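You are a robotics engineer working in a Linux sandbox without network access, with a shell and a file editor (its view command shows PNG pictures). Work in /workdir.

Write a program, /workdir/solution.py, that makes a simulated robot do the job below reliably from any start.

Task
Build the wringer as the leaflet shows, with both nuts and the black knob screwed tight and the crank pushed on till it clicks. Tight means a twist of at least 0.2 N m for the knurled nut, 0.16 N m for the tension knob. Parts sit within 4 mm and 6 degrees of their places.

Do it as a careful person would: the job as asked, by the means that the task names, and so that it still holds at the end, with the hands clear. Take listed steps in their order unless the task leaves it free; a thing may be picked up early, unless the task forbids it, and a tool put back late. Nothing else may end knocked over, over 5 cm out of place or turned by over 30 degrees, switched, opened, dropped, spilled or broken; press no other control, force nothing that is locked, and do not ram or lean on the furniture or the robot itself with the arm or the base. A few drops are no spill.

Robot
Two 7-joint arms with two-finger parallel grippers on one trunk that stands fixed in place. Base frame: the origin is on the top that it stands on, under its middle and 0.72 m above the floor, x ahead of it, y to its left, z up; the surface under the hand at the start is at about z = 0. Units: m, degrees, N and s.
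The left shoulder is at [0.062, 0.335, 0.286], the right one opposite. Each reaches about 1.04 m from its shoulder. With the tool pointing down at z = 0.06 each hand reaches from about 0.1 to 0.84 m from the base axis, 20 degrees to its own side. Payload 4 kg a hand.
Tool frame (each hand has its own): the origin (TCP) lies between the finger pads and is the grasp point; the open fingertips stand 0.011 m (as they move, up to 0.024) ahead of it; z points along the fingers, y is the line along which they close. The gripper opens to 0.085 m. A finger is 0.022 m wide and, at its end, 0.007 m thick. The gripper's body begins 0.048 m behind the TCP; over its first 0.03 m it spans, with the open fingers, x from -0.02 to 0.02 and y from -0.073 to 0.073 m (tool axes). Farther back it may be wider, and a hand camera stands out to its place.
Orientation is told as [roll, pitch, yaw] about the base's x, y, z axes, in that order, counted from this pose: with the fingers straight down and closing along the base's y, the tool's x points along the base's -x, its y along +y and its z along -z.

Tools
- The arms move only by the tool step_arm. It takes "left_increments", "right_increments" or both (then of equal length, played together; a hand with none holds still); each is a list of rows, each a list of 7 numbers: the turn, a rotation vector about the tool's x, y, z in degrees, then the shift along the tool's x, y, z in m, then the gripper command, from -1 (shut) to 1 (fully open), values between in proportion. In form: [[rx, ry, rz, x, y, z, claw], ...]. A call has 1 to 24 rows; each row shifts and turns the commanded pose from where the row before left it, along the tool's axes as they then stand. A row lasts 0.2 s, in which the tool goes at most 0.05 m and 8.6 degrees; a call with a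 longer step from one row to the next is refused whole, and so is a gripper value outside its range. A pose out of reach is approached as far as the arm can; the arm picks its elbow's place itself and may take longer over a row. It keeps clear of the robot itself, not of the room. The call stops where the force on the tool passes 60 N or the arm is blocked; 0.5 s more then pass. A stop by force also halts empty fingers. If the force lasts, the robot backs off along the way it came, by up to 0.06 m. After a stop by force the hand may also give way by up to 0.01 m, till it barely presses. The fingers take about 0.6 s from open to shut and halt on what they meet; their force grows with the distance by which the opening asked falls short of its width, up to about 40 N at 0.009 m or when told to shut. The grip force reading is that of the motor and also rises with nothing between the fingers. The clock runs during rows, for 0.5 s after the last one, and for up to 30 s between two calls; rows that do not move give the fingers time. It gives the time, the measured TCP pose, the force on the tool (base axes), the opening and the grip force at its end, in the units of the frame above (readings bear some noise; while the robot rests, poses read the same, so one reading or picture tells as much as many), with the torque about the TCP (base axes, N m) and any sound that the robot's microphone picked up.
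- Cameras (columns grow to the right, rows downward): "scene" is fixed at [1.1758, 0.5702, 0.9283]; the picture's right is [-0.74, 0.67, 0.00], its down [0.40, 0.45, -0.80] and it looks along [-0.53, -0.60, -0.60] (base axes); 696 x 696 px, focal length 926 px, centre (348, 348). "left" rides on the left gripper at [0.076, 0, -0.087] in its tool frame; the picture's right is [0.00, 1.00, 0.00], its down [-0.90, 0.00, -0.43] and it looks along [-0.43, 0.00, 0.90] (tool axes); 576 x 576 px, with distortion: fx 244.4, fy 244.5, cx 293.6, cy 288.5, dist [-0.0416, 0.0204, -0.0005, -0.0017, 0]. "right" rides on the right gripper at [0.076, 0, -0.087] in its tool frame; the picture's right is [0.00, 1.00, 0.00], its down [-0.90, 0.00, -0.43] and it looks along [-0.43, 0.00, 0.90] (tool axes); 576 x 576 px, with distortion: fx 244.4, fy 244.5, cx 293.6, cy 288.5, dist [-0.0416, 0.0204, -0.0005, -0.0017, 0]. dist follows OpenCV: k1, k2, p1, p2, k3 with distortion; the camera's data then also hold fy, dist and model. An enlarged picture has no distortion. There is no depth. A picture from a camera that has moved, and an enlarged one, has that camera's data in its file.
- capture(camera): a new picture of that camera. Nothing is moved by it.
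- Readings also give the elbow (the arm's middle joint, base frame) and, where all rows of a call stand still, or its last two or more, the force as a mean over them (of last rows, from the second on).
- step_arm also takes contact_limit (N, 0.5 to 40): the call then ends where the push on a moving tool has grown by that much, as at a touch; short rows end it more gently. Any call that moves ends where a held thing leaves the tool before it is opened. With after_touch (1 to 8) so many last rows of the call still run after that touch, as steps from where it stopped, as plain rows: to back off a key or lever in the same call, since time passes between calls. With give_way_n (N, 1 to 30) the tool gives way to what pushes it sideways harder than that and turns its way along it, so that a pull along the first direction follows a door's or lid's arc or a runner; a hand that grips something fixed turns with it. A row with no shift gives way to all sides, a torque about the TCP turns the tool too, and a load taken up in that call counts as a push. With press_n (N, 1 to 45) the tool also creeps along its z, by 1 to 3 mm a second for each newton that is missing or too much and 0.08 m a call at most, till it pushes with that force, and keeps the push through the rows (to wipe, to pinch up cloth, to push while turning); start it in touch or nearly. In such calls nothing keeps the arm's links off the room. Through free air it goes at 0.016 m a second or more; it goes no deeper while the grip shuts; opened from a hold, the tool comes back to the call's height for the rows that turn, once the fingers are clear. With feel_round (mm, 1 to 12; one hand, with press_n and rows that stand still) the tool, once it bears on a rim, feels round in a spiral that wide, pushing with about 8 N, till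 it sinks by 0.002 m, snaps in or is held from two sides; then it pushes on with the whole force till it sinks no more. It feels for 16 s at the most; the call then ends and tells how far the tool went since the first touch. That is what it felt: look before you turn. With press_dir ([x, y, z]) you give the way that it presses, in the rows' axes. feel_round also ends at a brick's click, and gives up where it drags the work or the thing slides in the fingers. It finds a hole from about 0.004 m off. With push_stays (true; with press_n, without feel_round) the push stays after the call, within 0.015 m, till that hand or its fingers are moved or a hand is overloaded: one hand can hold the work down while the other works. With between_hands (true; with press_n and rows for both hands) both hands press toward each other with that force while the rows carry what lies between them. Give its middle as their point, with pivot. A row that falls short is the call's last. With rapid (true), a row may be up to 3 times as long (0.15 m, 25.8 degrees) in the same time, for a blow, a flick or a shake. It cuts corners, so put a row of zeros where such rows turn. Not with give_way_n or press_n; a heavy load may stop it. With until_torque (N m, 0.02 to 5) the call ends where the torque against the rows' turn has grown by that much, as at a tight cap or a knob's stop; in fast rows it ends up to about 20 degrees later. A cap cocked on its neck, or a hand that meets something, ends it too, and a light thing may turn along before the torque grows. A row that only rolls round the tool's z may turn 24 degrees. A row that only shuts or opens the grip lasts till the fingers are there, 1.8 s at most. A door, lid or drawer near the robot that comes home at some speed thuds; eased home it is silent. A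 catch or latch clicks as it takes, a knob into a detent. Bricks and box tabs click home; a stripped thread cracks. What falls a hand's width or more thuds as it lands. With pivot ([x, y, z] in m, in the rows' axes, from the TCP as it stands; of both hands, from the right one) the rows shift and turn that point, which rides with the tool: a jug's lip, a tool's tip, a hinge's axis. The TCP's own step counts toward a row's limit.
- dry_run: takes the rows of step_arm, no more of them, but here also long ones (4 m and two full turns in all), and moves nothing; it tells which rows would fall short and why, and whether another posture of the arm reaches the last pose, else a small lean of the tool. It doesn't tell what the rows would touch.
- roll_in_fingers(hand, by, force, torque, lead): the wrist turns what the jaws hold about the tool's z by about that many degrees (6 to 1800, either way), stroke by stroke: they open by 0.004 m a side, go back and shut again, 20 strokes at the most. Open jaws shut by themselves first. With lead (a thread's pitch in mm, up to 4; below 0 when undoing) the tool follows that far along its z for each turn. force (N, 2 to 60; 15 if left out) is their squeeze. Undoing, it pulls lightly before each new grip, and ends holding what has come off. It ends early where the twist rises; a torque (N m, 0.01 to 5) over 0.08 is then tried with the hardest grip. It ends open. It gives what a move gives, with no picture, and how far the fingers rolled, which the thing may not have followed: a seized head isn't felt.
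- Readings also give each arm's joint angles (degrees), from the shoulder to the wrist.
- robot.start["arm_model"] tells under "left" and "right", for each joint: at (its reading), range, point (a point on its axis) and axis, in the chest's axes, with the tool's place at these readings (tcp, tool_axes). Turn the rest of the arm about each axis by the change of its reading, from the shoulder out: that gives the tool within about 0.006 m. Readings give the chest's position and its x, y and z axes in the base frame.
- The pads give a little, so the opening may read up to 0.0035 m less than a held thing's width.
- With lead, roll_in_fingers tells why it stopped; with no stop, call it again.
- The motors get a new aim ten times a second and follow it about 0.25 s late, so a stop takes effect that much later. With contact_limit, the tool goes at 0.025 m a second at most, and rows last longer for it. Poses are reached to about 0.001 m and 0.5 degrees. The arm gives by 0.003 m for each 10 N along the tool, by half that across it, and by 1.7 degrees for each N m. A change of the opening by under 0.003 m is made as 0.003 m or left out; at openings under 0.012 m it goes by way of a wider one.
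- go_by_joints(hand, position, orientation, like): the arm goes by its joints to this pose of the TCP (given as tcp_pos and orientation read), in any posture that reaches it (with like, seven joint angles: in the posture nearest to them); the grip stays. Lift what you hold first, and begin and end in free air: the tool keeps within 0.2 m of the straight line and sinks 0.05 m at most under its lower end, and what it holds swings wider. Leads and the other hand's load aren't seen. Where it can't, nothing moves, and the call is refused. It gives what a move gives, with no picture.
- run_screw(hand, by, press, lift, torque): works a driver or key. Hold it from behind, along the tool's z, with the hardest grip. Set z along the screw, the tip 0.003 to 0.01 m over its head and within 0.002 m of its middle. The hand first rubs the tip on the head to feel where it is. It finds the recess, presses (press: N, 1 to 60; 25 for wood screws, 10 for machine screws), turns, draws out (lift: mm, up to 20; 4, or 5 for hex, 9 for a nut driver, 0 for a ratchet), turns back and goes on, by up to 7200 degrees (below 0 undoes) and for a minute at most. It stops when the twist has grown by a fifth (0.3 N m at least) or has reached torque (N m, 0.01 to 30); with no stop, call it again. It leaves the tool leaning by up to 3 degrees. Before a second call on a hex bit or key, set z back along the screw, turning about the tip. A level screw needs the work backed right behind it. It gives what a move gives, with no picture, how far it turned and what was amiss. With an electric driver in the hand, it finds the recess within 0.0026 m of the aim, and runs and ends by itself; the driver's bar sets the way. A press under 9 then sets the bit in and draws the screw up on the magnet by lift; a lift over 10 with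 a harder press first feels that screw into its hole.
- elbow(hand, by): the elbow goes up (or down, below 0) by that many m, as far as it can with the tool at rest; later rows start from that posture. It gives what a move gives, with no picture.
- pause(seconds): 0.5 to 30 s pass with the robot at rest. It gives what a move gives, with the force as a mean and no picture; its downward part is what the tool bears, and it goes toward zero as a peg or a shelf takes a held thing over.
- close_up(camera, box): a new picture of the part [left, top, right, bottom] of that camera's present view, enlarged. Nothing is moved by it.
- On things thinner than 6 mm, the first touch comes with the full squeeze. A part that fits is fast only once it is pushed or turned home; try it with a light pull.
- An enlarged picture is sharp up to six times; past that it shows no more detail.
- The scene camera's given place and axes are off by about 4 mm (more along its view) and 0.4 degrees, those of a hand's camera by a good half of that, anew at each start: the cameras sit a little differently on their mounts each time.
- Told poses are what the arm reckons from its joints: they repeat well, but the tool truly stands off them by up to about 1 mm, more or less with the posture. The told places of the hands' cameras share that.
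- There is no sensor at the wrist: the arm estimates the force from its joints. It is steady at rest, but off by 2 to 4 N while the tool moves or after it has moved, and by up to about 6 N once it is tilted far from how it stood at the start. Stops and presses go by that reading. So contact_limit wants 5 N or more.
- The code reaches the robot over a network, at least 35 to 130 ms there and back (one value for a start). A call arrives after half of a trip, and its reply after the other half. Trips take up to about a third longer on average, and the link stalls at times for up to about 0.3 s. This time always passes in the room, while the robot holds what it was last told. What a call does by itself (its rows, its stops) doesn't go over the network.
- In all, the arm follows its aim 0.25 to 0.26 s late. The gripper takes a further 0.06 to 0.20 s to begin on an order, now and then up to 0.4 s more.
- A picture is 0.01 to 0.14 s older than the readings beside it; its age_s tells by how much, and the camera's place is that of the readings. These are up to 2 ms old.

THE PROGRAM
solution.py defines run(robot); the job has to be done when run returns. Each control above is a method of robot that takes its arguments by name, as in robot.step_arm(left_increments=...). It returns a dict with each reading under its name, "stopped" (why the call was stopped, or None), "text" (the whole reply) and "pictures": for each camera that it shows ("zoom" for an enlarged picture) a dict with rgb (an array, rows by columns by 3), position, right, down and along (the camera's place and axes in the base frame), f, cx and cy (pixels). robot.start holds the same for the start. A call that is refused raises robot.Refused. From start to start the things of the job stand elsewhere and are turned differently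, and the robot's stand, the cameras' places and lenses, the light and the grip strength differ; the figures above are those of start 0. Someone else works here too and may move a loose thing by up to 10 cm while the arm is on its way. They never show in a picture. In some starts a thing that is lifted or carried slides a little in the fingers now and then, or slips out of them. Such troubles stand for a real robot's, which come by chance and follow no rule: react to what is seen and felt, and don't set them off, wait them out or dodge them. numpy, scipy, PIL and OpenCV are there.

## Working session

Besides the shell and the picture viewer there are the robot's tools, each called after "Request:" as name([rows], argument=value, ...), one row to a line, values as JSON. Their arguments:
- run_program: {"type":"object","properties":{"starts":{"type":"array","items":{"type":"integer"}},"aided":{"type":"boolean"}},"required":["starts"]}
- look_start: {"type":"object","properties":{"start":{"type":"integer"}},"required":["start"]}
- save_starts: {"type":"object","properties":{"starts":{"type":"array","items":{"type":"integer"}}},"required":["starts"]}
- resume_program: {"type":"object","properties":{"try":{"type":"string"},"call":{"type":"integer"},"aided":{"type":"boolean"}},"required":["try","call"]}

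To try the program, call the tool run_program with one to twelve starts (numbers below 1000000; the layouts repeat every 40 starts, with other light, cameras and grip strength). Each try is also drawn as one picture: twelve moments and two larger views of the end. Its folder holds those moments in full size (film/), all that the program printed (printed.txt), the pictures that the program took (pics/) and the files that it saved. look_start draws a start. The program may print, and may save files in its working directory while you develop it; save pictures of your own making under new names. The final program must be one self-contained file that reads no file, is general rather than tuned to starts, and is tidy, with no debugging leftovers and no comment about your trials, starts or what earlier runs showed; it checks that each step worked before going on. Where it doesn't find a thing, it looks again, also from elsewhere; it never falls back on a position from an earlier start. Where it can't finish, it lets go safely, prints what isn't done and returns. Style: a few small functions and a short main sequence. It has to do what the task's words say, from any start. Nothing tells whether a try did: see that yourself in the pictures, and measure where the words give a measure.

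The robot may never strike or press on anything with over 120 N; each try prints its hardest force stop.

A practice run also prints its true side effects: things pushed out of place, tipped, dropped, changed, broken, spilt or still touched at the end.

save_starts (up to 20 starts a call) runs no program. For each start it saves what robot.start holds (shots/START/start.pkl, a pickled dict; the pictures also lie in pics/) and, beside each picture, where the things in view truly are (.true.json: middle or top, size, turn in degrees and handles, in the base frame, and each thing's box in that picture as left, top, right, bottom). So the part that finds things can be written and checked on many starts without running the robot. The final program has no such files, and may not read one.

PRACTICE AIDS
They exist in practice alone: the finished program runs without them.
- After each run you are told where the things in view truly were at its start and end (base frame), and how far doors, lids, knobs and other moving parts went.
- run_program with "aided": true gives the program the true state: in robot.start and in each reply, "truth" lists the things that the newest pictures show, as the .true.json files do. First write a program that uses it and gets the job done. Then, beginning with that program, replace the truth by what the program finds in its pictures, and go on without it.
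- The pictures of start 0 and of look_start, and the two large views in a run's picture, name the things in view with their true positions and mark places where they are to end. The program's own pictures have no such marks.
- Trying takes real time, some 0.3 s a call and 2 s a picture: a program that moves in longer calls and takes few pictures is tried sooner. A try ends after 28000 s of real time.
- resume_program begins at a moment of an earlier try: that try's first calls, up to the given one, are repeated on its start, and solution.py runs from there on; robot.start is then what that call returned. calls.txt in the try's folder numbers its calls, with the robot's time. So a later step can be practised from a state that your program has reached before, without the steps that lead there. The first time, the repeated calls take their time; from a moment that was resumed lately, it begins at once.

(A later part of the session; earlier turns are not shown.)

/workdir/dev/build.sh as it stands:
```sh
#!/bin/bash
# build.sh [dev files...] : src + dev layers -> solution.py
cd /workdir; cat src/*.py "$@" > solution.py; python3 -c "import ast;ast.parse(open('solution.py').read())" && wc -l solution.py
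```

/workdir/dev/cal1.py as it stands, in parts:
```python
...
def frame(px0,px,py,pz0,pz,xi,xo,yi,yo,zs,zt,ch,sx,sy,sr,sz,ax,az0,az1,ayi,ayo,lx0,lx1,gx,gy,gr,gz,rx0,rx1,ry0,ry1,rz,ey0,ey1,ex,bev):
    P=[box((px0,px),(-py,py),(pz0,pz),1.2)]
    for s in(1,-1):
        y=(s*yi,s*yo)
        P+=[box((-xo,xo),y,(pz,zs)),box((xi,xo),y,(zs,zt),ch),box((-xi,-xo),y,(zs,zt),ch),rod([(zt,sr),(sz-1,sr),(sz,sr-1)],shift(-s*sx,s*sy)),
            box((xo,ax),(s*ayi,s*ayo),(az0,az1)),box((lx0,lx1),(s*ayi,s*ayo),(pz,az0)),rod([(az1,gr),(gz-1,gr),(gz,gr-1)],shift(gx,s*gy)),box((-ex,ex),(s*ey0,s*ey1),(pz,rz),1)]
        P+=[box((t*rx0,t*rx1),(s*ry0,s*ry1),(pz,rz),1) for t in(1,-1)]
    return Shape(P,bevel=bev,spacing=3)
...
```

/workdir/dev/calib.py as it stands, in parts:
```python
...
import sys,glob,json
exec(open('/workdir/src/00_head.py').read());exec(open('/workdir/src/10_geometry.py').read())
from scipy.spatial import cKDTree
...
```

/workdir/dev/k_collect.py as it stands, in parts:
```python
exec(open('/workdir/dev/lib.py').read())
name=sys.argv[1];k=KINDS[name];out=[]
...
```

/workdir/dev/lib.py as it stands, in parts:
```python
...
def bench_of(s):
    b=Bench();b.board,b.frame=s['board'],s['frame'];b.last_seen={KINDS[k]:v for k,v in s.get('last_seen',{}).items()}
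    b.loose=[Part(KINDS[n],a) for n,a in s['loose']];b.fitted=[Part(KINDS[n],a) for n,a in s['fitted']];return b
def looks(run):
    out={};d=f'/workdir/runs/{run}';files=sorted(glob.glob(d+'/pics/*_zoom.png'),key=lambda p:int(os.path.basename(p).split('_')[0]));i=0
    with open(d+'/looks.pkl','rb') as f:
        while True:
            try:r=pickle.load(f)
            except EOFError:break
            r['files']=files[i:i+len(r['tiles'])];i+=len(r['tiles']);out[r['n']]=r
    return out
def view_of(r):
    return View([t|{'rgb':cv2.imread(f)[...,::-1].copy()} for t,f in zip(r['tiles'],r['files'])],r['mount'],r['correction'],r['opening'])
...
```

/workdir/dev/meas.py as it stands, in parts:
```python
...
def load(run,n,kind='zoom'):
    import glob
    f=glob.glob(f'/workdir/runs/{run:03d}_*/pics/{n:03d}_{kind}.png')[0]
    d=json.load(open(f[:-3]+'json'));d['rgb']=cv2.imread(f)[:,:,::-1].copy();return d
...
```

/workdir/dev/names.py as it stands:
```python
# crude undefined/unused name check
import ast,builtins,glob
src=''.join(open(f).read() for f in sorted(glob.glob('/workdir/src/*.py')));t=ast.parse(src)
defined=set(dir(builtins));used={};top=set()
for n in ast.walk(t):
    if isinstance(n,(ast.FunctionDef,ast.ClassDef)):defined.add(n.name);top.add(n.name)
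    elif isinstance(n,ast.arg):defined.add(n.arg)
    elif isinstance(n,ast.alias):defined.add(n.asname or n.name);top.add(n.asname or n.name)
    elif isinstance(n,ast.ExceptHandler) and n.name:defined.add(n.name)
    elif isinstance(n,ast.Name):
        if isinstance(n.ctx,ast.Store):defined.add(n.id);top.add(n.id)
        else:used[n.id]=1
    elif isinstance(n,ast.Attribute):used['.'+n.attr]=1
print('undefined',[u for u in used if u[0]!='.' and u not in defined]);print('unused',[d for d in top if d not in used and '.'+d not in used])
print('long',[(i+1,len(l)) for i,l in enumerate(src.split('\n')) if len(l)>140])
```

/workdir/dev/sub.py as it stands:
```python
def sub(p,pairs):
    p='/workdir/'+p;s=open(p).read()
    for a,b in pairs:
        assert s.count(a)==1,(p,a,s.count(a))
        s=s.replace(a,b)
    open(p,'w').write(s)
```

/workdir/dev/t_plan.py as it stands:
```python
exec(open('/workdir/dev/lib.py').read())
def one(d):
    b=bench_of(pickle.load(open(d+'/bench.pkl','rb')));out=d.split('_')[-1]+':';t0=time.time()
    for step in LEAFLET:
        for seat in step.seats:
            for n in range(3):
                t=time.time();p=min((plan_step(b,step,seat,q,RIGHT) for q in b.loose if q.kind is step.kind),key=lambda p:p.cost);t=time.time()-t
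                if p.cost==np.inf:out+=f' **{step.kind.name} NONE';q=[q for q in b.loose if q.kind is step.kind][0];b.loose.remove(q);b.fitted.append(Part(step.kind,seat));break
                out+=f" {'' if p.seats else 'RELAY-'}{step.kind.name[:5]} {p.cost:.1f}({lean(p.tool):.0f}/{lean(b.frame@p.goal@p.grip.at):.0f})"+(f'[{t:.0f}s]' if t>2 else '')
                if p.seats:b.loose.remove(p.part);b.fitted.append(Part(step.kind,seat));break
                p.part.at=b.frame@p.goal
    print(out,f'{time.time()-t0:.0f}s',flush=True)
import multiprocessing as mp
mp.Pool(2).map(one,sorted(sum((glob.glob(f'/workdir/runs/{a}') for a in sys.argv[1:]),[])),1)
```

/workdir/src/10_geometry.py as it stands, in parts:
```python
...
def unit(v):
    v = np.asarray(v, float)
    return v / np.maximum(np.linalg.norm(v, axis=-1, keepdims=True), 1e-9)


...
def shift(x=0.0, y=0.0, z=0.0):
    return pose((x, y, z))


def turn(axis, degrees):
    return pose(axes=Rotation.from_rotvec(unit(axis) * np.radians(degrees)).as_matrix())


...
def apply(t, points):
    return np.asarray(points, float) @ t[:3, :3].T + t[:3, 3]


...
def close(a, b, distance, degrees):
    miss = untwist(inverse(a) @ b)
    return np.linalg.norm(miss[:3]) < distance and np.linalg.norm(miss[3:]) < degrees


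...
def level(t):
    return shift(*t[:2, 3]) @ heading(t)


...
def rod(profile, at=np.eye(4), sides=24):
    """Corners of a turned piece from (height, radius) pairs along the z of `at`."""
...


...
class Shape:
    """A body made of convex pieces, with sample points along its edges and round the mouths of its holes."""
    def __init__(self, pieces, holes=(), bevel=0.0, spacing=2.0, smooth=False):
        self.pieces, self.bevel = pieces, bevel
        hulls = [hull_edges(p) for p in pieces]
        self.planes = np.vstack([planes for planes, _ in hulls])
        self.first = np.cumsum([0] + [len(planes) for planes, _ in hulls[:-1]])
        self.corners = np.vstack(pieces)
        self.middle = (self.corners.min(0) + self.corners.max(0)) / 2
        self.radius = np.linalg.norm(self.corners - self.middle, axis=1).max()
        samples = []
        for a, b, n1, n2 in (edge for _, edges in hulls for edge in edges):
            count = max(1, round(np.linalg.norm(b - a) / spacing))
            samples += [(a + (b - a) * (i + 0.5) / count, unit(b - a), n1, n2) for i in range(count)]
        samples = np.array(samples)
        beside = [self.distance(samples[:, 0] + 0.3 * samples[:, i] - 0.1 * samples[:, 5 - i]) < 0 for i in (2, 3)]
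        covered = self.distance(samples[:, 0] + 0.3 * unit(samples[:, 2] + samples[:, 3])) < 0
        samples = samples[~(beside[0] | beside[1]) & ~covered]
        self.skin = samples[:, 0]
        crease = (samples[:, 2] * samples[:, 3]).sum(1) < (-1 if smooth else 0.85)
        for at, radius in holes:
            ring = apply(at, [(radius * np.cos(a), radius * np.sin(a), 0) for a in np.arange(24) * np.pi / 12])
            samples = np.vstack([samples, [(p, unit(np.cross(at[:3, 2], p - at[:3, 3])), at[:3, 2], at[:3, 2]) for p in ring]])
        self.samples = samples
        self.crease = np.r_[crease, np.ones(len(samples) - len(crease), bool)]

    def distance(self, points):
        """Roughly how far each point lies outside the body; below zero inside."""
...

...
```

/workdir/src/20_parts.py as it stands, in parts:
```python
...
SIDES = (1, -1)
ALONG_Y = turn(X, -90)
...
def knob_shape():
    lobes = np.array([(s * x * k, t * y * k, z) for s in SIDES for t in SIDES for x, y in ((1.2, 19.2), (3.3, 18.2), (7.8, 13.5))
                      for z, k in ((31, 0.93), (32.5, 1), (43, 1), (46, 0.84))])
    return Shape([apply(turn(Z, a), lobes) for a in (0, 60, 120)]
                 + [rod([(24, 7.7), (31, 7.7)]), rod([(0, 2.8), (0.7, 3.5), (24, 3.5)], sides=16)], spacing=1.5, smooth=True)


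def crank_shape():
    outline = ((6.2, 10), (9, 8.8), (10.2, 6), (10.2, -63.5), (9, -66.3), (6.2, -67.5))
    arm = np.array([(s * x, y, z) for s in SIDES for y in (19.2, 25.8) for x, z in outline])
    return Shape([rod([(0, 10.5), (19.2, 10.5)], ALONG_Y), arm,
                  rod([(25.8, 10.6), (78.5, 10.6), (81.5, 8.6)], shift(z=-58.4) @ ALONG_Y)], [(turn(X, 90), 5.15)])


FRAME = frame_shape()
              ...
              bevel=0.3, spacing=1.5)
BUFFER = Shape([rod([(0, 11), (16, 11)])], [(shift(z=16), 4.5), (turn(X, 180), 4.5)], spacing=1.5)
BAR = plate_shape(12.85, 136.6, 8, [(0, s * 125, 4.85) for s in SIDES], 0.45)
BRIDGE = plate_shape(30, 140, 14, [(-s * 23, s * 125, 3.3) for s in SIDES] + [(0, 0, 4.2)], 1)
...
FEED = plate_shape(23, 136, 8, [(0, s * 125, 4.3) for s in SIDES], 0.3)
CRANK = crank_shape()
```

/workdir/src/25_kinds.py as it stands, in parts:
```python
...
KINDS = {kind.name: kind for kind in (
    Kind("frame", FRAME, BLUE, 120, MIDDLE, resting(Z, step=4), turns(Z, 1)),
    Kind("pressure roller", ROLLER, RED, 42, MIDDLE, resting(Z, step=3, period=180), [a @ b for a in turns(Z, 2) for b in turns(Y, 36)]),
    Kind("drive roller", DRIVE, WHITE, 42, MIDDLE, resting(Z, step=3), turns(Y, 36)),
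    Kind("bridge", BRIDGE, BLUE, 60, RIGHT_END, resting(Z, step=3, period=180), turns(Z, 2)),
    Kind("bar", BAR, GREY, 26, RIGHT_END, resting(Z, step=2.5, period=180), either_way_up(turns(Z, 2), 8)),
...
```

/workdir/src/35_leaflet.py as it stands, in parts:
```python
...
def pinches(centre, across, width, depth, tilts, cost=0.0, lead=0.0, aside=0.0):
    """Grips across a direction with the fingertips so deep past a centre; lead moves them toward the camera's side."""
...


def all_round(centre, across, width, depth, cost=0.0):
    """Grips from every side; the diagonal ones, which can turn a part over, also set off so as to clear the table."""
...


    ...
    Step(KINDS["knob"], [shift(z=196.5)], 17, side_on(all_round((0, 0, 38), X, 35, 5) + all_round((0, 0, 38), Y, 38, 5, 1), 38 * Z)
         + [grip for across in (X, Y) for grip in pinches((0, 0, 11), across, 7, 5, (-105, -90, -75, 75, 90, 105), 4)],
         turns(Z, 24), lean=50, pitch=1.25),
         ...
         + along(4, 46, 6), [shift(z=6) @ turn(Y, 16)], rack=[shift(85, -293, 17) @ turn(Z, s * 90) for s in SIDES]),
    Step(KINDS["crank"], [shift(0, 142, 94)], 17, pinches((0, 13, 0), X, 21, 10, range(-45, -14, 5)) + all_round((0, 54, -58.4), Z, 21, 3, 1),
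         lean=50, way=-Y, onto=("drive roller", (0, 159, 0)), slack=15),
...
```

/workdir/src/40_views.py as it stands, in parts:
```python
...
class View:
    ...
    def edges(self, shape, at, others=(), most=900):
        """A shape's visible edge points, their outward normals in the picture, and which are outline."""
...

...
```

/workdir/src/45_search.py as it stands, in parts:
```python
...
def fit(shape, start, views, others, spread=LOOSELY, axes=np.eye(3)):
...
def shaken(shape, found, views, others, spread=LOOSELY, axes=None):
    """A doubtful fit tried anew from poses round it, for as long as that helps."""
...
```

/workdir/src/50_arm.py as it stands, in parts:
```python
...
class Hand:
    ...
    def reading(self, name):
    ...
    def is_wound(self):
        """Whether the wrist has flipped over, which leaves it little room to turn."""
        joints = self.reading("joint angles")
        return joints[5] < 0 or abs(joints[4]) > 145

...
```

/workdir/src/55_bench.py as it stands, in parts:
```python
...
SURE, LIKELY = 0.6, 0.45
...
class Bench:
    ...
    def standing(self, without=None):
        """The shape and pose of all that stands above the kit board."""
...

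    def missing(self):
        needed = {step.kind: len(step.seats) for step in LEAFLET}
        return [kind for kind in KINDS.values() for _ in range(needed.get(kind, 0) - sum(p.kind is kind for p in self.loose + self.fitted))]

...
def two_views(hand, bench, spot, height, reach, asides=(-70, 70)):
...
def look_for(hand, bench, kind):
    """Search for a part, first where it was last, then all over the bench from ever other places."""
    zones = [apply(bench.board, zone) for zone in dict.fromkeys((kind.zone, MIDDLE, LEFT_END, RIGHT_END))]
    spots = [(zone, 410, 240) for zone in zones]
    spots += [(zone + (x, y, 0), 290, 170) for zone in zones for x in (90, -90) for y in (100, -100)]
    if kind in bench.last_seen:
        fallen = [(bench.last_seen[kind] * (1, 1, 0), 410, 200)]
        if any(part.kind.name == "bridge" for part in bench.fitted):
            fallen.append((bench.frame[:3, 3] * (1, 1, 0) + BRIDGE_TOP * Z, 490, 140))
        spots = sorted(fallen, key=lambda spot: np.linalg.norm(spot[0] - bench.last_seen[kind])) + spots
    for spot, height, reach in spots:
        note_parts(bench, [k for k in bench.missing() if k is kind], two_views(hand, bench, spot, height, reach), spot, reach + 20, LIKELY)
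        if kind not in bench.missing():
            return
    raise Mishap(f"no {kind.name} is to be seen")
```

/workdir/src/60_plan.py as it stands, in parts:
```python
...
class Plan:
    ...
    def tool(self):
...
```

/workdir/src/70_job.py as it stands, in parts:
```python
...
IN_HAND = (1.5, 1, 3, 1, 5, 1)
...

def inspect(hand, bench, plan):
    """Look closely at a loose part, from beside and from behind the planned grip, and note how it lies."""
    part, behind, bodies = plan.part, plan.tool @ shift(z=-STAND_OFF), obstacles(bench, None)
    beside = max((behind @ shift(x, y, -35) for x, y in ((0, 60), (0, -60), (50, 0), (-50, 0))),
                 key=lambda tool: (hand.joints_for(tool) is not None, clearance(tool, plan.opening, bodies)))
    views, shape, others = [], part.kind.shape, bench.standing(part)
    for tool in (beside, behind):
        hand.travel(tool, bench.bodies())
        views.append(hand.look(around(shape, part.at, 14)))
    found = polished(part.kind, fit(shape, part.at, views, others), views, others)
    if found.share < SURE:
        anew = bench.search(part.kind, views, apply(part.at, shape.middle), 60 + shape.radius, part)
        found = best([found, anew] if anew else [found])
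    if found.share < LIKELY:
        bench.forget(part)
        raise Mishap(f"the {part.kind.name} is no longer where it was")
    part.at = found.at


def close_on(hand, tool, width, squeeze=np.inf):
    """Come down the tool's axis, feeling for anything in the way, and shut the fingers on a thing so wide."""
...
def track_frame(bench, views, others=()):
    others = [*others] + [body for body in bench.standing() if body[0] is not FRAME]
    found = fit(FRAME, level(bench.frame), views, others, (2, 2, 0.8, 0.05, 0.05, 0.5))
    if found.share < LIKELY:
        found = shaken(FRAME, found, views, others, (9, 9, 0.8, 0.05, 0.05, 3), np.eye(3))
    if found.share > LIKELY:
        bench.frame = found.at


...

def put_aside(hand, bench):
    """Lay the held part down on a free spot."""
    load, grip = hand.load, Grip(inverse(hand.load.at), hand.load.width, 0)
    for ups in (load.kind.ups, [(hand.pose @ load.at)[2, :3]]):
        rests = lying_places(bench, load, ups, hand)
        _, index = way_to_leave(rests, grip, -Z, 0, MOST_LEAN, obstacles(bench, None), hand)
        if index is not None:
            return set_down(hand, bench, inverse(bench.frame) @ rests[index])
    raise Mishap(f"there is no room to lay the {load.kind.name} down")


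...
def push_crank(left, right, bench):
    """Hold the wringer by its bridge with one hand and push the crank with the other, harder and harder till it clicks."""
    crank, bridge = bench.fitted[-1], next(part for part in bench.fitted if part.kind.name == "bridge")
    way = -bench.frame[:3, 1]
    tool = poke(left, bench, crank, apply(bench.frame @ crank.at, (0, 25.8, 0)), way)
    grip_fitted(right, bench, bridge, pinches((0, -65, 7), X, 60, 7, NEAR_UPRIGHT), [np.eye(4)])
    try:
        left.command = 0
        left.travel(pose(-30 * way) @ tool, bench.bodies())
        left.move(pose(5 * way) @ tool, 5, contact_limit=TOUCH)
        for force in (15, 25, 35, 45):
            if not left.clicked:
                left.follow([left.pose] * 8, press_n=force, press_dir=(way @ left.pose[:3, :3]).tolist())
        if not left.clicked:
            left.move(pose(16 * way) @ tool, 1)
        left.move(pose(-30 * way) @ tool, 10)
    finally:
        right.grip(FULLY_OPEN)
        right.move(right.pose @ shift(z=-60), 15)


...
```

```bash
cd /workdir && python3 - <<'EOF'
exec(open('dev/sub.py').read())
exec(open('dev/lib.py').read())
before={k:len(v.shape.samples) for k,v in KINDS.items()}
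sub('src/10_geometry.py',[("""        beside = [self.distance(samples[:, 0] + 0.3 * samples[:, i] - 0.1 * samples[:, 5 - i]) < 0 for i in (2, 3)]
        covered = self.distance(samples[:, 0] + 0.3 * unit(samples[:, 2] + samples[:, 3])) < 0
        samples = samples[~(beside[0] | beside[1]) & ~covered]
""","""        point, _, n1, n2 = samples.transpose(1, 0, 2)
        flush = [self.distance(point + 0.4 * unit(np.cross(a, np.cross(b, a))) - 0.01 * a) < 0 for a, b in ((n1, n2), (n2, n1))]
        samples = samples[~(flush[0] | flush[1]) & (self.distance(point + 0.3 * unit(n1 + n2)) >= 0)]
""")])
exec(open('dev/lib.py').read())
print({k:(before[k],len(v.shape.samples)) for k,v in KINDS.items()})
EOF
cat > dev/k_fit.py <<'EOF'
exec(open('/workdir/dev/lib.py').read())
name=sys.argv[1];D=pickle.load(open(f'/tmp/k_{name}.pkl','rb'))
def knob(p):
    lobes=np.array([(s*x*k,t*y*k,z) for s in SIDES for t in SIDES for x,y in((p['x0'],p['y0']),(p['x1'],p['y1']),(p['x2'],p['y2'])) for z,k in((p['z0'],p['k0']),(p['z1'],1),(p['z2'],1),(46,p['k3']))])
    return Shape([apply(turn(Z,a),lobes) for a in(0,60,120)]+[rod([(p['zh'],p['rh']),(p['z0'],p['rh'])]),rod([(0,p['rt']-p['c']),(p['c'],p['rt']),(p['zh'],p['rt'])],sides=16)],spacing=1.5,smooth=True)
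def buffer(p):return Shape([rod([(0,p['r']),(p['h'],p['r'])])],[(shift(z=p['h']),p['ri']),(turn(X,180),p['ri'])],bevel=p['b'],spacing=1.5)
def nut(p):return Shape([rod([(p['z'],p['r']),(p['h'],p['r'])]),rod([(0,p['rh']),(p['z'],p['rh'])])],[(shift(z=p['h']),p['ri']),(turn(X,180),p['ri'])],bevel=p['b'],spacing=1.5)
def crank(p):
    outline=((p['c'],p['t']),(p['w']-1.2,p['t']-1.2),(p['w'],p['t']-4),(p['w'],-p['l']+4),(p['w']-1.2,-p['l']+1.2),(p['c'],-p['l']))
    arm=np.array([(s*x,y,z) for s in SIDES for y in(p['y0'],p['y1']) for x,z in outline])
    return Shape([rod([(0,p['r']),(p['y0'],p['r'])],ALONG_Y),arm,rod([(p['y1'],p['rh']),(p['e']-p['ch'],p['rh']),(p['e'],p['rh']-p['cr'])],shift(z=-p['o'])@ALONG_Y)],[(turn(X,90),p['ri'])])
P0=dict(knob=dict(x0=1.2,y0=19.2,x1=3.3,y1=18.2,x2=7.8,y2=13.5,z0=29.5,k0=0.75,z1=33,z2=43,k3=0.84,zh=24,rh=7.7,rt=3.7,c=0.7),
 buffer=dict(r=11,h=16,ri=4.5,b=0.4),nut=dict(z=5,r=13.5,h=15,rh=7.7,ri=3.3,b=0.4),
 crank=dict(c=6.2,t=10,w=10.2,l=67.5,y0=19.2,y1=25.8,r=10.5,rh=10.6,e=81.5,ch=3,cr=2,o=58.4,ri=5.15))[name]
if len(sys.argv)>2:P0.update(eval(sys.argv[2]))
def score(sh,show=False):
    R={'held':[],'loose':[]}
    for run,n,how,vs,at,t,oth in D:
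        ax=vs[-1].tool[:3,:3]
        f=fit(sh,at,vs,[],IN_HAND,ax) if how=='held' else fit(sh,at,vs,[],(3,3,3,5,5,5))
        R[how].append(np.r_[f.share,(apply(f.at,KINDS[name].shape.middle)-t)@ax])
    if show:
        for h,a in R.items():a=np.array(a);print('  ',h,'share %.3f'%a[:,0].mean(),'med',np.median(a[:,1:],0),'sd',a[:,1:].std(0),flush=True)
    a=np.vstack(list(R.values()));return a[:,0].mean()-0.01*np.minimum((a[:,1:]**2).sum(1),12).mean()
make=globals()[name];print('now',score(KINDS[name].shape,True));p=dict(P0);s=score(make(p),True)
for step in(0.8,0.4,0.4,0.2):
    for key in p:
        d=step*(0.06 if key[0]=='k' else 1)
        for sg in(1,-1):
            moved=False
            while True:
                q=dict(p);q[key]=round(q[key]+sg*d,3)
                if q[key]<0:break
                try:t=score(make(q))
                except Exception:break
                if t<=s+0.0007:break
                p,s,moved=q,t,True
            if moved:break
    print(round(s,3),p,flush=True)
score(make(p),True)
EOF
(timeout 560 python3 dev/k_fit.py knob > /tmp/kk.txt 2>&1 &  (timeout 200 python3 dev/k_fit.py buffer; timeout 350 python3 dev/k_fit.py nut) > /tmp/kb.txt 2>&1; wait); cat /tmp/kk.txt /tmp/kb.txt
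```

```text
{'frame': (2872, 2872), 'pressure roller': (1744, 1744), 'drive roller': (1856, 1856), 'bridge': (428, 428), 'bar': (352, 352), 'feed board': (376, 376), 'drip pan': (408, 408), 'crank': (1234, 1236), 'fork': (590, 590), 'knob': (1234, 1012), 'block': (608, 608), 'buffer': (408, 408), 'nut': (408, 408)}
   held share 0.731 med [-1.2 -0.1  1. ] sd [1.2 0.6 1.5]
   loose share 0.685 med [-0.1 -0.1  0.1] sd [0.8 0.7 1.1]
now 0.6683021847625386
   held share 0.741 med [-1.   0.   0.7] sd [1.2 0.6 1.3]
   loose share 0.705 med [-0.4 -0.1  0.5] sd [0.8 0.6 1.1]
0.742 {'x0': 0.4, 'y0': 19.2, 'x1': 2.5, 'y1': 18.2, 'x2': 7.8, 'y2': 13.5, 'z0': 30.3, 'k0': 0.702, 'z1': 33.8, 'z2': 43.8, 'k3': 0.84, 'zh': 24, 'rh': 7.7, 'rt': 3.7, 'c': 0.7}
0.761 {'x0': 0.0, 'y0': 19.2, 'x1': 2.9, 'y1': 18.2, 'x2': 7.8, 'y2': 13.5, 'z0': 29.9, 'k0': 0.678, 'z1': 34.2, 'z2': 43.8, 'k3': 0.84, 'zh': 24, 'rh': 7.7, 'rt': 3.7, 'c': 0.7}
0.762 {'x0': 0.0, 'y0': 19.2, 'x1': 2.9, 'y1': 18.2, 'x2': 7.8, 'y2': 13.5, 'z0': 29.9, 'k0': 0.654, 'z1': 34.2, 'z2': 43.8, 'k3': 0.84, 'zh': 24, 'rh': 7.7, 'rt': 3.7, 'c': 0.7}
0.786 {'x0': 0.0, 'y0': 19.2, 'x1': 2.9, 'y1': 18.2, 'x2': 7.6, 'y2': 13.5, 'z0': 29.9, 'k0': 0.654, 'z1': 34.2, 'z2': 43.8, 'k3': 0.84, 'zh': 24, 'rh': 7.9, 'rt': 3.9, 'c': 0.9}
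   held share 0.803 med [-0.1 -0.1 -0.3] sd [0.8 0.6 0.8]
   loose share 0.802 med [-0.3 -0.   0.5] sd [0.7 0.6 0.9]
   held share 0.814 med [-1.1 -0.2  1.4] sd [0.7 0.6 0.6]
   loose share 0.929 med [-0.4 -0.1 -0.3] sd [0.7 0.5 0.9]
now 0.8397875316644581
   held share 0.804 med [-1.  -0.3  1.1] sd [0.7 0.6 0.6]
   loose share 0.909 med [-0.4 -0.1 -0.3] sd [0.7 0.5 0.9]
0.829 {'r': 11, 'h': 16, 'ri': 4.5, 'b': 0.4}
0.84 {'r': 11, 'h': 16, 'ri': 4.5, 'b': 0.0}
0.841 {'r': 11, 'h': 15.6, 'ri': 4.5, 'b': 0.0}
0.844 {'r': 11, 'h': 15.8, 'ri': 4.3, 'b': 0.0}
   held share 0.811 med [-0.5 -0.3  0.3] sd [0.7 0.6 0.6]
   loose share 0.912 med [-0.3 -0.1 -0.5] sd [0.7 0.5 0.9]
   held share 0.835 med [-0.4 -0.1  0.6] sd [1.1 0.4 1.1]
   loose share 0.870 med [-0.2  0.1  0.4] sd [0.6 0.6 0.8]
now 0.8314770245105125
   held share 0.827 med [-0.5 -0.1  0.5] sd [1.1 0.4 1.1]
   loose share 0.857 med [-0.2  0.1  0.2] sd [0.6 0.6 0.8]
0.827 {'z': 4.2, 'r': 13.5, 'h': 15, 'rh': 7.7, 'ri': 3.3, 'b': 0.4}
0.831 {'z': 4.6, 'r': 13.5, 'h': 15, 'rh': 7.7, 'ri': 3.3, 'b': 0.0}
0.831 {'z': 5.0, 'r': 13.5, 'h': 15, 'rh': 7.7, 'ri': 3.3, 'b': 0.0}
0.831 {'z': 5.0, 'r': 13.5, 'h': 15, 'rh': 7.7, 'ri': 3.3, 'b': 0.0}
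   held share 0.835 med [-0.4 -0.1  0.6] sd [1.1 0.4 1.1]
   loose share 0.870 med [-0.2  0.1  0.4] sd [0.6 0.6 0.8]
```

```bash
cd /workdir && sed -i 's/for step in(0.8,0.4,0.4,0.2):/for step in eval(os.environ.get("STEPS","(0.8,0.4,0.4,0.2)")):/' dev/k_fit.py && (STEPS='(0.5,0.2,0.2)' timeout 560 python3 dev/k_fit.py knob "dict(x0=0.5,x1=2.9,x2=7.6,z0=30,k0=0.62,z1=34,z2=44,rh=8,rt=3.95,c=1)" > /tmp/kk.txt 2>&1 &  (STEPS='(0.1,)' timeout 100 python3 dev/k_fit.py buffer "dict(ri=4.3,b=0,h=16,r=10.9)"; timeout 450 python3 dev/k_fit.py crank) > /tmp/kb.txt 2>&1; wait); cat /tmp/kk.txt /tmp/kb.txt
```

```text
   held share 0.731 med [-1.2 -0.1  1. ] sd [1.2 0.6 1.5]
   loose share 0.685 med [-0.1 -0.1  0.1] sd [0.8 0.7 1.1]
now 0.6683021847625386
   held share 0.795 med [-0.2 -0.1  0.3] sd [0.8 0.6 1. ]
   loose share 0.765 med [-0.2 -0.   0.4] sd [0.7 0.6 1. ]
0.792 {'x0': 0.0, 'y0': 19.2, 'x1': 2.9, 'y1': 18.2, 'x2': 7.6, 'y2': 13.5, 'z0': 30, 'k0': 0.65, 'z1': 34, 'z2': 43.5, 'k3': 0.81, 'zh': 24, 'rh': 8, 'rt': 3.95, 'c': 1}
0.799 {'x0': 0.0, 'y0': 19.2, 'x1': 2.9, 'y1': 18.2, 'x2': 7.6, 'y2': 13.5, 'z0': 30, 'k0': 0.65, 'z1': 33.8, 'z2': 43.1, 'k3': 0.81, 'zh': 24, 'rh': 8, 'rt': 3.95, 'c': 0.8}
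0.799 {'x0': 0.0, 'y0': 19.2, 'x1': 2.9, 'y1': 18.2, 'x2': 7.6, 'y2': 13.5, 'z0': 30, 'k0': 0.65, 'z1': 33.8, 'z2': 43.1, 'k3': 0.81, 'zh': 24, 'rh': 8, 'rt': 3.95, 'c': 0.8}
   held share 0.820 med [ 0.1 -0.1 -0.6] sd [0.7 0.6 0.6]
   loose share 0.812 med [-0.3  0.  -0. ] sd [0.7 0.6 0.9]
   held share 0.814 med [-1.1 -0.2  1.4] sd [0.7 0.6 0.6]
   loose share 0.929 med [-0.4 -0.1 -0.3] sd [0.7 0.5 0.9]
now 0.8397875316644581
   held share 0.823 med [-0.4 -0.3  0.3] sd [0.7 0.6 0.7]
   loose share 0.882 med [-0.3 -0.1 -0.4] sd [0.7 0.5 0.9]
0.847 {'r': 11.0, 'h': 16, 'ri': 4.4, 'b': 0}
   held share 0.819 med [-0.9 -0.2  1. ] sd [0.7 0.6 0.6]
   loose share 0.925 med [-0.4 -0.1 -0.3] sd [0.7 0.5 0.9]
   held share 0.732 med [ 0.3 -0.1 -0.6] sd [0.7 0.4 1. ]
   loose share 0.747 med [-0.2 -0.6  0.3] sd [0.6 0.4 0.7]
now 0.7233893195333945
   held share 0.732 med [ 0.3 -0.1 -0.6] sd [0.7 0.4 1. ]
   loose share 0.747 med [-0.2 -0.6  0.3] sd [0.6 0.4 0.7]
0.773 {'c': 7.0, 't': 10.8, 'w': 10.2, 'l': 65.1, 'y0': 19.2, 'y1': 25.8, 'r': 10.5, 'rh': 10.6, 'e': 82.3, 'ch': 4.6, 'cr': 2.8, 'o': 58.4, 'ri': 5.15}
0.815 {'c': 6.6, 't': 10.0, 'w': 10.2, 'l': 65.1, 'y0': 19.2, 'y1': 25.8, 'r': 10.5, 'rh': 10.6, 'e': 81.9, 'ch': 4.6, 'cr': 2.4, 'o': 58.8, 'ri': 5.15}
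0.815 {'c': 6.6, 't': 10.0, 'w': 10.2, 'l': 65.1, 'y0': 19.2, 'y1': 25.8, 'r': 10.5, 'rh': 10.6, 'e': 81.9, 'ch': 4.6, 'cr': 2.4, 'o': 58.8, 'ri': 5.15}
0.828 {'c': 6.6, 't': 10.0, 'w': 10.2, 'l': 65.1, 'y0': 19.0, 'y1': 25.6, 'r': 10.5, 'rh': 10.4, 'e': 81.5, 'ch': 4.0, 'cr': 2.4, 'o': 58.8, 'ri': 5.15}
   held share 0.865 med [ 0.1 -0.1 -0.1] sd [0.6 0.4 0.5]
   loose share 0.811 med [-0.1 -0.7  0.2] sd [0.6 0.5 0.6]
```

```bash
cd /workdir && python3 - <<'EOF'
exec(open('dev/sub.py').read())
sub('src/20_parts.py',[
("""((1.2, 19.2), (3.3, 18.2), (7.8, 13.5))
                      for z, k in ((31, 0.93), (32.5, 1), (43, 1), (46, 0.84))])""","""((0, 19.2), (2.9, 18.2), (7.6, 13.5))
                      for z, k in ((30, 0.65), (33.8, 1), (43.1, 1), (46, 0.81))])"""),
("[rod([(24, 7.7), (31, 7.7)]), rod([(0, 2.8), (0.7, 3.5), (24, 3.5)], sides=16)]","[rod([(24, 8), (30, 8)]), rod([(0, 3.15), (0.8, 3.95), (24, 3.95)], sides=16)]"),
("((6.2, 10), (9, 8.8), (10.2, 6), (10.2, -63.5), (9, -66.3), (6.2, -67.5))","((6.6, 10), (9, 8.8), (10.2, 6), (10.2, -61.1), (9, -63.9), (6.6, -65.1))"),
("for y in (19.2, 25.8) for x, z in outline","for y in (19, 25.6) for x, z in outline"),
("rod([(0, 10.5), (19.2, 10.5)], ALONG_Y)","rod([(0, 10.5), (19, 10.5)], ALONG_Y)"),
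("rod([(25.8, 10.6), (78.5, 10.6), (81.5, 8.6)], shift(z=-58.4) @ ALONG_Y)","rod([(25.6, 10.4), (77.5, 10.4), (81.5, 8)], shift(z=-58.8) @ ALONG_Y)"),
("BUFFER = Shape([rod([(0, 11), (16, 11)])], [(shift(z=16), 4.5), (turn(X, 180), 4.5)], spacing=1.5)","BUFFER = Shape([rod([(0, 10.9), (16, 10.9)])], [(shift(z=16), 4.3), (turn(X, 180), 4.3)], spacing=1.5)"),
("CRANK = crank_shape()\n","CRANK = crank_shape()\nBRIDGED_FRAME = Shape(FRAME.pieces + [BRIDGE.corners + 199 * Z], [(shift(z=213), 4.2)], bevel=0.7, spacing=3)\n"),
])
sub('src/35_leaflet.py',[("pinches((0, 0, 11), across, 7, 5,","pinches((0, 0, 11), across, 8, 5,"),("all_round((0, 54, -58.4)","all_round((0, 54, -58.8)")])
sub('src/50_arm.py',[('''        """Whether the wrist has flipped over, which leaves it little room to turn."""
        joints = self.reading("joint angles")
        return joints[5] < 0 or abs(joints[4]) > 145''','''        """Whether the wrist has flipped over or the shoulder has swung round, which leaves little room to turn."""
        joints = self.reading("joint angles")
        return joints[5] < 0 or max(abs(joints[0]), abs(joints[4])) > 145''')])
sub('src/55_bench.py',[('''    def missing(self):''','''    def is_bridged(self):
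        return any(part.kind.name == "bridge" for part in self.fitted)

    def missing(self):'''),
('''        if any(part.kind.name == "bridge" for part in bench.fitted):''','''        if bench.is_bridged():''')])
sub('src/70_job.py',[
('''    """Look closely at a loose part, from beside and from behind the planned grip, and note how it lies."""''',
 '''    """Look at a loose part from beside and from behind the planned grip and note how it lies; False if it has moved."""'''),
('''    part.at = found.at


def close_on''','''    moved = apply(found.at, shape.middle) - apply(part.at, shape.middle)
    part.at = found.at
    return np.linalg.norm(moved) < 10


def close_on'''),
('''    others = [*others] + [body for body in bench.standing() if body[0] is not FRAME]
    found = fit(FRAME, level(bench.frame), views, others, (2, 2, 0.8, 0.05, 0.05, 0.5))
    if found.share < LIKELY:
        found = shaken(FRAME, found, views, others, (9, 9, 0.8, 0.05, 0.05, 3), np.eye(3))
    if found.share > LIKELY:
        bench.frame = found.at
''','''    """Follow the frame if it has shifted; a real jump has to be borne out by many edges."""
    shape = BRIDGED_FRAME if bench.is_bridged() else FRAME
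    others = [*others] + [body for body in bench.standing() if body[0] not in (FRAME, BRIDGE)]
    found = fit(shape, level(bench.frame), views, others, (2, 2, 0.8, 0.05, 0.05, 0.5))
    if found.share < LIKELY:
        found = shaken(shape, found, views, others, (9, 9, 0.8, 0.05, 0.05, 3), np.eye(3))
    if found.share > LIKELY and (found.merit > 1 or close(found.at, bench.frame, 4, 2)):
        bench.frame = found.at
'''),
('''    inspect(hand, bench, plan)
    plan = choose''','''    if not inspect(hand, bench, plan):
        return False
    plan = choose'''),
('''                put_aside(hand, bench)
            if bring''','''                put_aside(hand, bench)
                track_frame(bench, two_views(hand, bench, bench.frame[:3, 3] + 100 * Z, 430, 200))
            if bring'''),
("apply(bench.frame @ crank.at, (0, 25.8, 0))","apply(bench.frame @ crank.at, (0, 25.6, 0))"),
])
EOF
cat > dev/t_track.py <<'EOF'
exec(open('/workdir/dev/lib.py').read())
import multiprocessing as mp
rng=np.random.default_rng(0)
def one(d):
    run=os.path.basename(d);L=looks(run);out=[]
    s0=[t for t in L[1]['truth']+L[2]['truth']+L[3]['truth'] if t['name']=='drive roller'][0];true=np.round((np.array(s0['centre'])-(0.141,0.009,0))*100)[:2]*10
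    for n,r in L.items():
        if r['tag']!='sight' or (len(sys.argv)>2 and len(r['state']['fitted'])<int(sys.argv[2])):continue
        b=bench_of(r['state']);v=view_of(r);k=KINDS[r['load'][0]]
        if np.linalg.norm((v.tool-b.frame)[:2,3])>200:continue
        oth=[(k.shape,v.tool@r['load'][1])];f0=b.frame;track_frame(b,[v],oth);f1=b.frame
        a=rng.uniform(0,7);b.frame=f2=shift(7*np.cos(a),7*np.sin(a))@f0;track_frame(b,[v],oth)
        out.append((run,n,k.name,f1 is f0,np.linalg.norm(f1[:2,3]-true),b.frame is f2,np.linalg.norm(b.frame[:2,3]-true)))
    return out
R=sum(mp.Pool(2).map(one,sorted(glob.glob('/workdir/runs/'+sys.argv[1])),1),[])
for k in KINDS:
    a=np.array([r[3:] for r in R if r[2]==k],float)
    if len(a):print(f'{k:16} n {len(a)} kept {a[:,0].sum():.0f} err med {np.median(a[:,1]):.1f} max {a[:,1].max():.1f} | shifted 7: kept {a[:,2].sum():.0f} good {(a[:,3]<2.5).sum()} wrong {((a[:,3]>=2.5)&(a[:,2]==0)).sum()}')
for r in R:
    if r[4]>2.8:print(r)
EOF
python3 dev/t_track.py '021_*'
```

```text
pressure roller  n 10 kept 0 err med 0.5 max 2.2 | shifted 7: kept 0 good 10 wrong 0
drive roller     n 11 kept 0 err med 0.5 max 2.5 | shifted 7: kept 0 good 11 wrong 0
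bridge           n 10 kept 9 err med 0.6 max 2.5 | shifted 7: kept 10 good 0 wrong 0
bar              n 10 kept 0 err med 0.5 max 2.5 | shifted 7: kept 0 good 9 wrong 1
feed board       n 10 kept 1 err med 1.4 max 2.4 | shifted 7: kept 9 good 1 wrong 0
drip pan         n 12 kept 0 err med 0.7 max 2.3 | shifted 7: kept 0 good 9 wrong 3
crank            n 5 kept 0 err med 1.0 max 1.7 | shifted 7: kept 1 good 2 wrong 2
fork             n 20 kept 0 err med 1.5 max 2.6 | shifted 7: kept 0 good 16 wrong 4
knob             n 12 kept 0 err med 1.0 max 4.7 | shifted 7: kept 1 good 10 wrong 1
block            n 21 kept 0 err med 1.1 max 2.4 | shifted 7: kept 7 good 13 wrong 1
buffer           n 28 kept 0 err med 0.8 max 2.5 | shifted 7: kept 6 good 20 wrong 2
nut              n 22 kept 0 err med 1.1 max 2.7 | shifted 7: kept 13 good 9 wrong 0
('021_start8', 78, 'knob', False, np.float64(4.664340839992549), False, np.float64(1.8175853750717144))
```

```bash
cd /workdir && python3 dev/names.py; python3 dev/t_plan.py '016_start*' | tail -15; dev/build.sh dev/trace.py dev/full_main.py
```

```text
undefined []
unused ['_', 'run', '__init__']
long [(225, 142), (466, 142), (1117, 142), (1159, 142), (1187, 142)]
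start0: drip  1.3(15/7) fork 0.5(5/5) fork 0.5(5/5) drive 0.9(3/0) press 0.8(1/0) block 0.5(5/5) RELAY-block 11.9(0/0) block 0.6(5/5) buffe 0.2(2/0) buffe 0.2(1/0) bar 0.5(2/0) bridg 2.4(15/0) nut 1.2(16/0) RELAY-nut 23.6(4/0) nut 12.5(45/45) RELAY-knob 27.6(7/0) knob 12.9(45/45) feed  4.3(10/26) crank 4.0(25/25) 5s
start1: drip  2.7(4/13) RELAY-fork 12.8(15/15) fork 1.5(5/5) RELAY-fork 11.9(0/0) fork 0.6(5/5) drive 0.9(2/8) press 1.0(0/8) block 1.2(5/5) block 0.7(5/5) buffe 0.2(1/0) buffe 0.3(1/0) bar 0.6(2/0) bridg 0.6(2/0) nut 1.8(14/5)[3s] nut 8.7(2/45) knob 11.8(42/45) feed  5.4(10/26) crank 4.0(25/25) 8s
start2: drip  1.5(3/0) fork 0.6(5/5) fork 0.6(5/5) drive 0.7(0/0) press 0.7(3/0) block 0.5(5/5) block 0.5(5/5) buffe 0.2(0/0) RELAY-buffe 13.1(13/9) buffe 1.9(19/10) bar 0.4(0/0) bridg 0.4(2/0) nut 0.2(1/0) nut 0.5(5/10) knob 15.7(46/45) feed  5.0(9/26) crank 4.1(25/25) 4s
start4: drip  2.4(4/7) fork 0.5(5/5) fork 0.4(5/5) drive 0.9(1/0) press 0.8(2/0) block 0.5(5/5) block 0.5(5/5) buffe 0.5(1/0) buffe 2.9(21/10) bar 0.6(2/0) bridg 0.5(2/0) nut 0.2(2/0) nut 2.0(12/5) knob 9.5(41/30) feed  5.2(9/26) crank 4.0(25/25) 6s
start3: drip  2.0(8/7) fork 0.4(5/5) fork 0.7(5/5) drive 0.9(3/0) press 0.8(3/0) block 0.5(4/5) block 0.7(5/5) buffe 1.4(0/0)[4s] buffe 1.4(1/0)[2s] bar 1.5(1/0) bridg 0.6(4/0) nut 0.3(6/0) RELAY-nut 23.6(5/0) nut 12.5(45/45) knob 17.1(46/45) feed  3.2(10/26) crank 4.0(24/25) 9s
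start5: drip  2.8(4/0) fork 0.4(5/5) fork 5.2(5/5) drive 1.0(4/0) press 0.9(4/0) block 0.5(5/5) block 0.6(5/5) buffe 0.6(1/0) buffe 0.7(1/0) bar 0.6(3/0) bridg 0.6(1/0) nut 0.6(8/0) nut 1.2(11/10) RELAY-knob 25.5(16/16) knob 12.6(44/45) feed  5.4(10/26) crank 4.0(25/25) 5s
start6: drip  1.5(4/0) fork 0.4(5/5) fork 0.6(5/5) drive 0.8(4/0) press 0.8(0/0) block 0.5(5/5) block 1.6(5/5) buffe 0.3(0/0) buffe 0.5(1/0) bar 0.5(2/0) bridg 0.5(1/0) nut 0.2(1/0) nut 2.7(10/15) RELAY-knob 28.9(15/15) knob 12.8(45/45) feed  4.3(10/26) crank 4.0(25/25) 4s
start7: drip  0.7(1/7) fork 1.5(5/5) fork 0.5(5/5) drive 0.9(0/0) press 0.8(4/0) block 0.8(5/5) RELAY-block 11.9(0/0) block 0.6(5/5) buffe 0.2(0/0) buffe 2.7(17/15) bar 0.5(2/0) bridg 0.5(1/0) nut 0.2(3/0) nut 1.8(12/10) knob 0.4(5/5) feed  4.5(9/26) crank 4.0(25/25) 4s
start9: drip  1.3(11/13) fork 1.6(5/5) fork 1.5(5/5) drive 0.9(4/8) press 1.0(3/8) block 1.3(6/5) block 0.5(5/5) buffe 0.2(0/0) buffe 0.2(1/0) bar 0.6(3/0) bridg 1.6(19/0) nut 0.2(1/0) nut 0.3(6/0) RELAY-knob 24.2(2/0) knob 12.9(45/45) feed  3.6(9/26) crank 4.1(25/25) 3s
start8: drip  2.0(5/7) fork 0.5(5/5) fork 4.5(15/15) drive 0.9(3/0) press 0.8(4/0) block 1.3(5/5) block 4.1(15/15) buffe 0.6(0/0) buffe 0.6(1/0) bar 0.5(3/0) bridg 1.0(13/0) nut 0.2(2/0) nut 5.0(13/30) RELAY-knob 23.9(2/2) knob 12.4(44/45) feed  6.0(10/26) crank 4.0(25/25) 6s
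1689 solution.py
```

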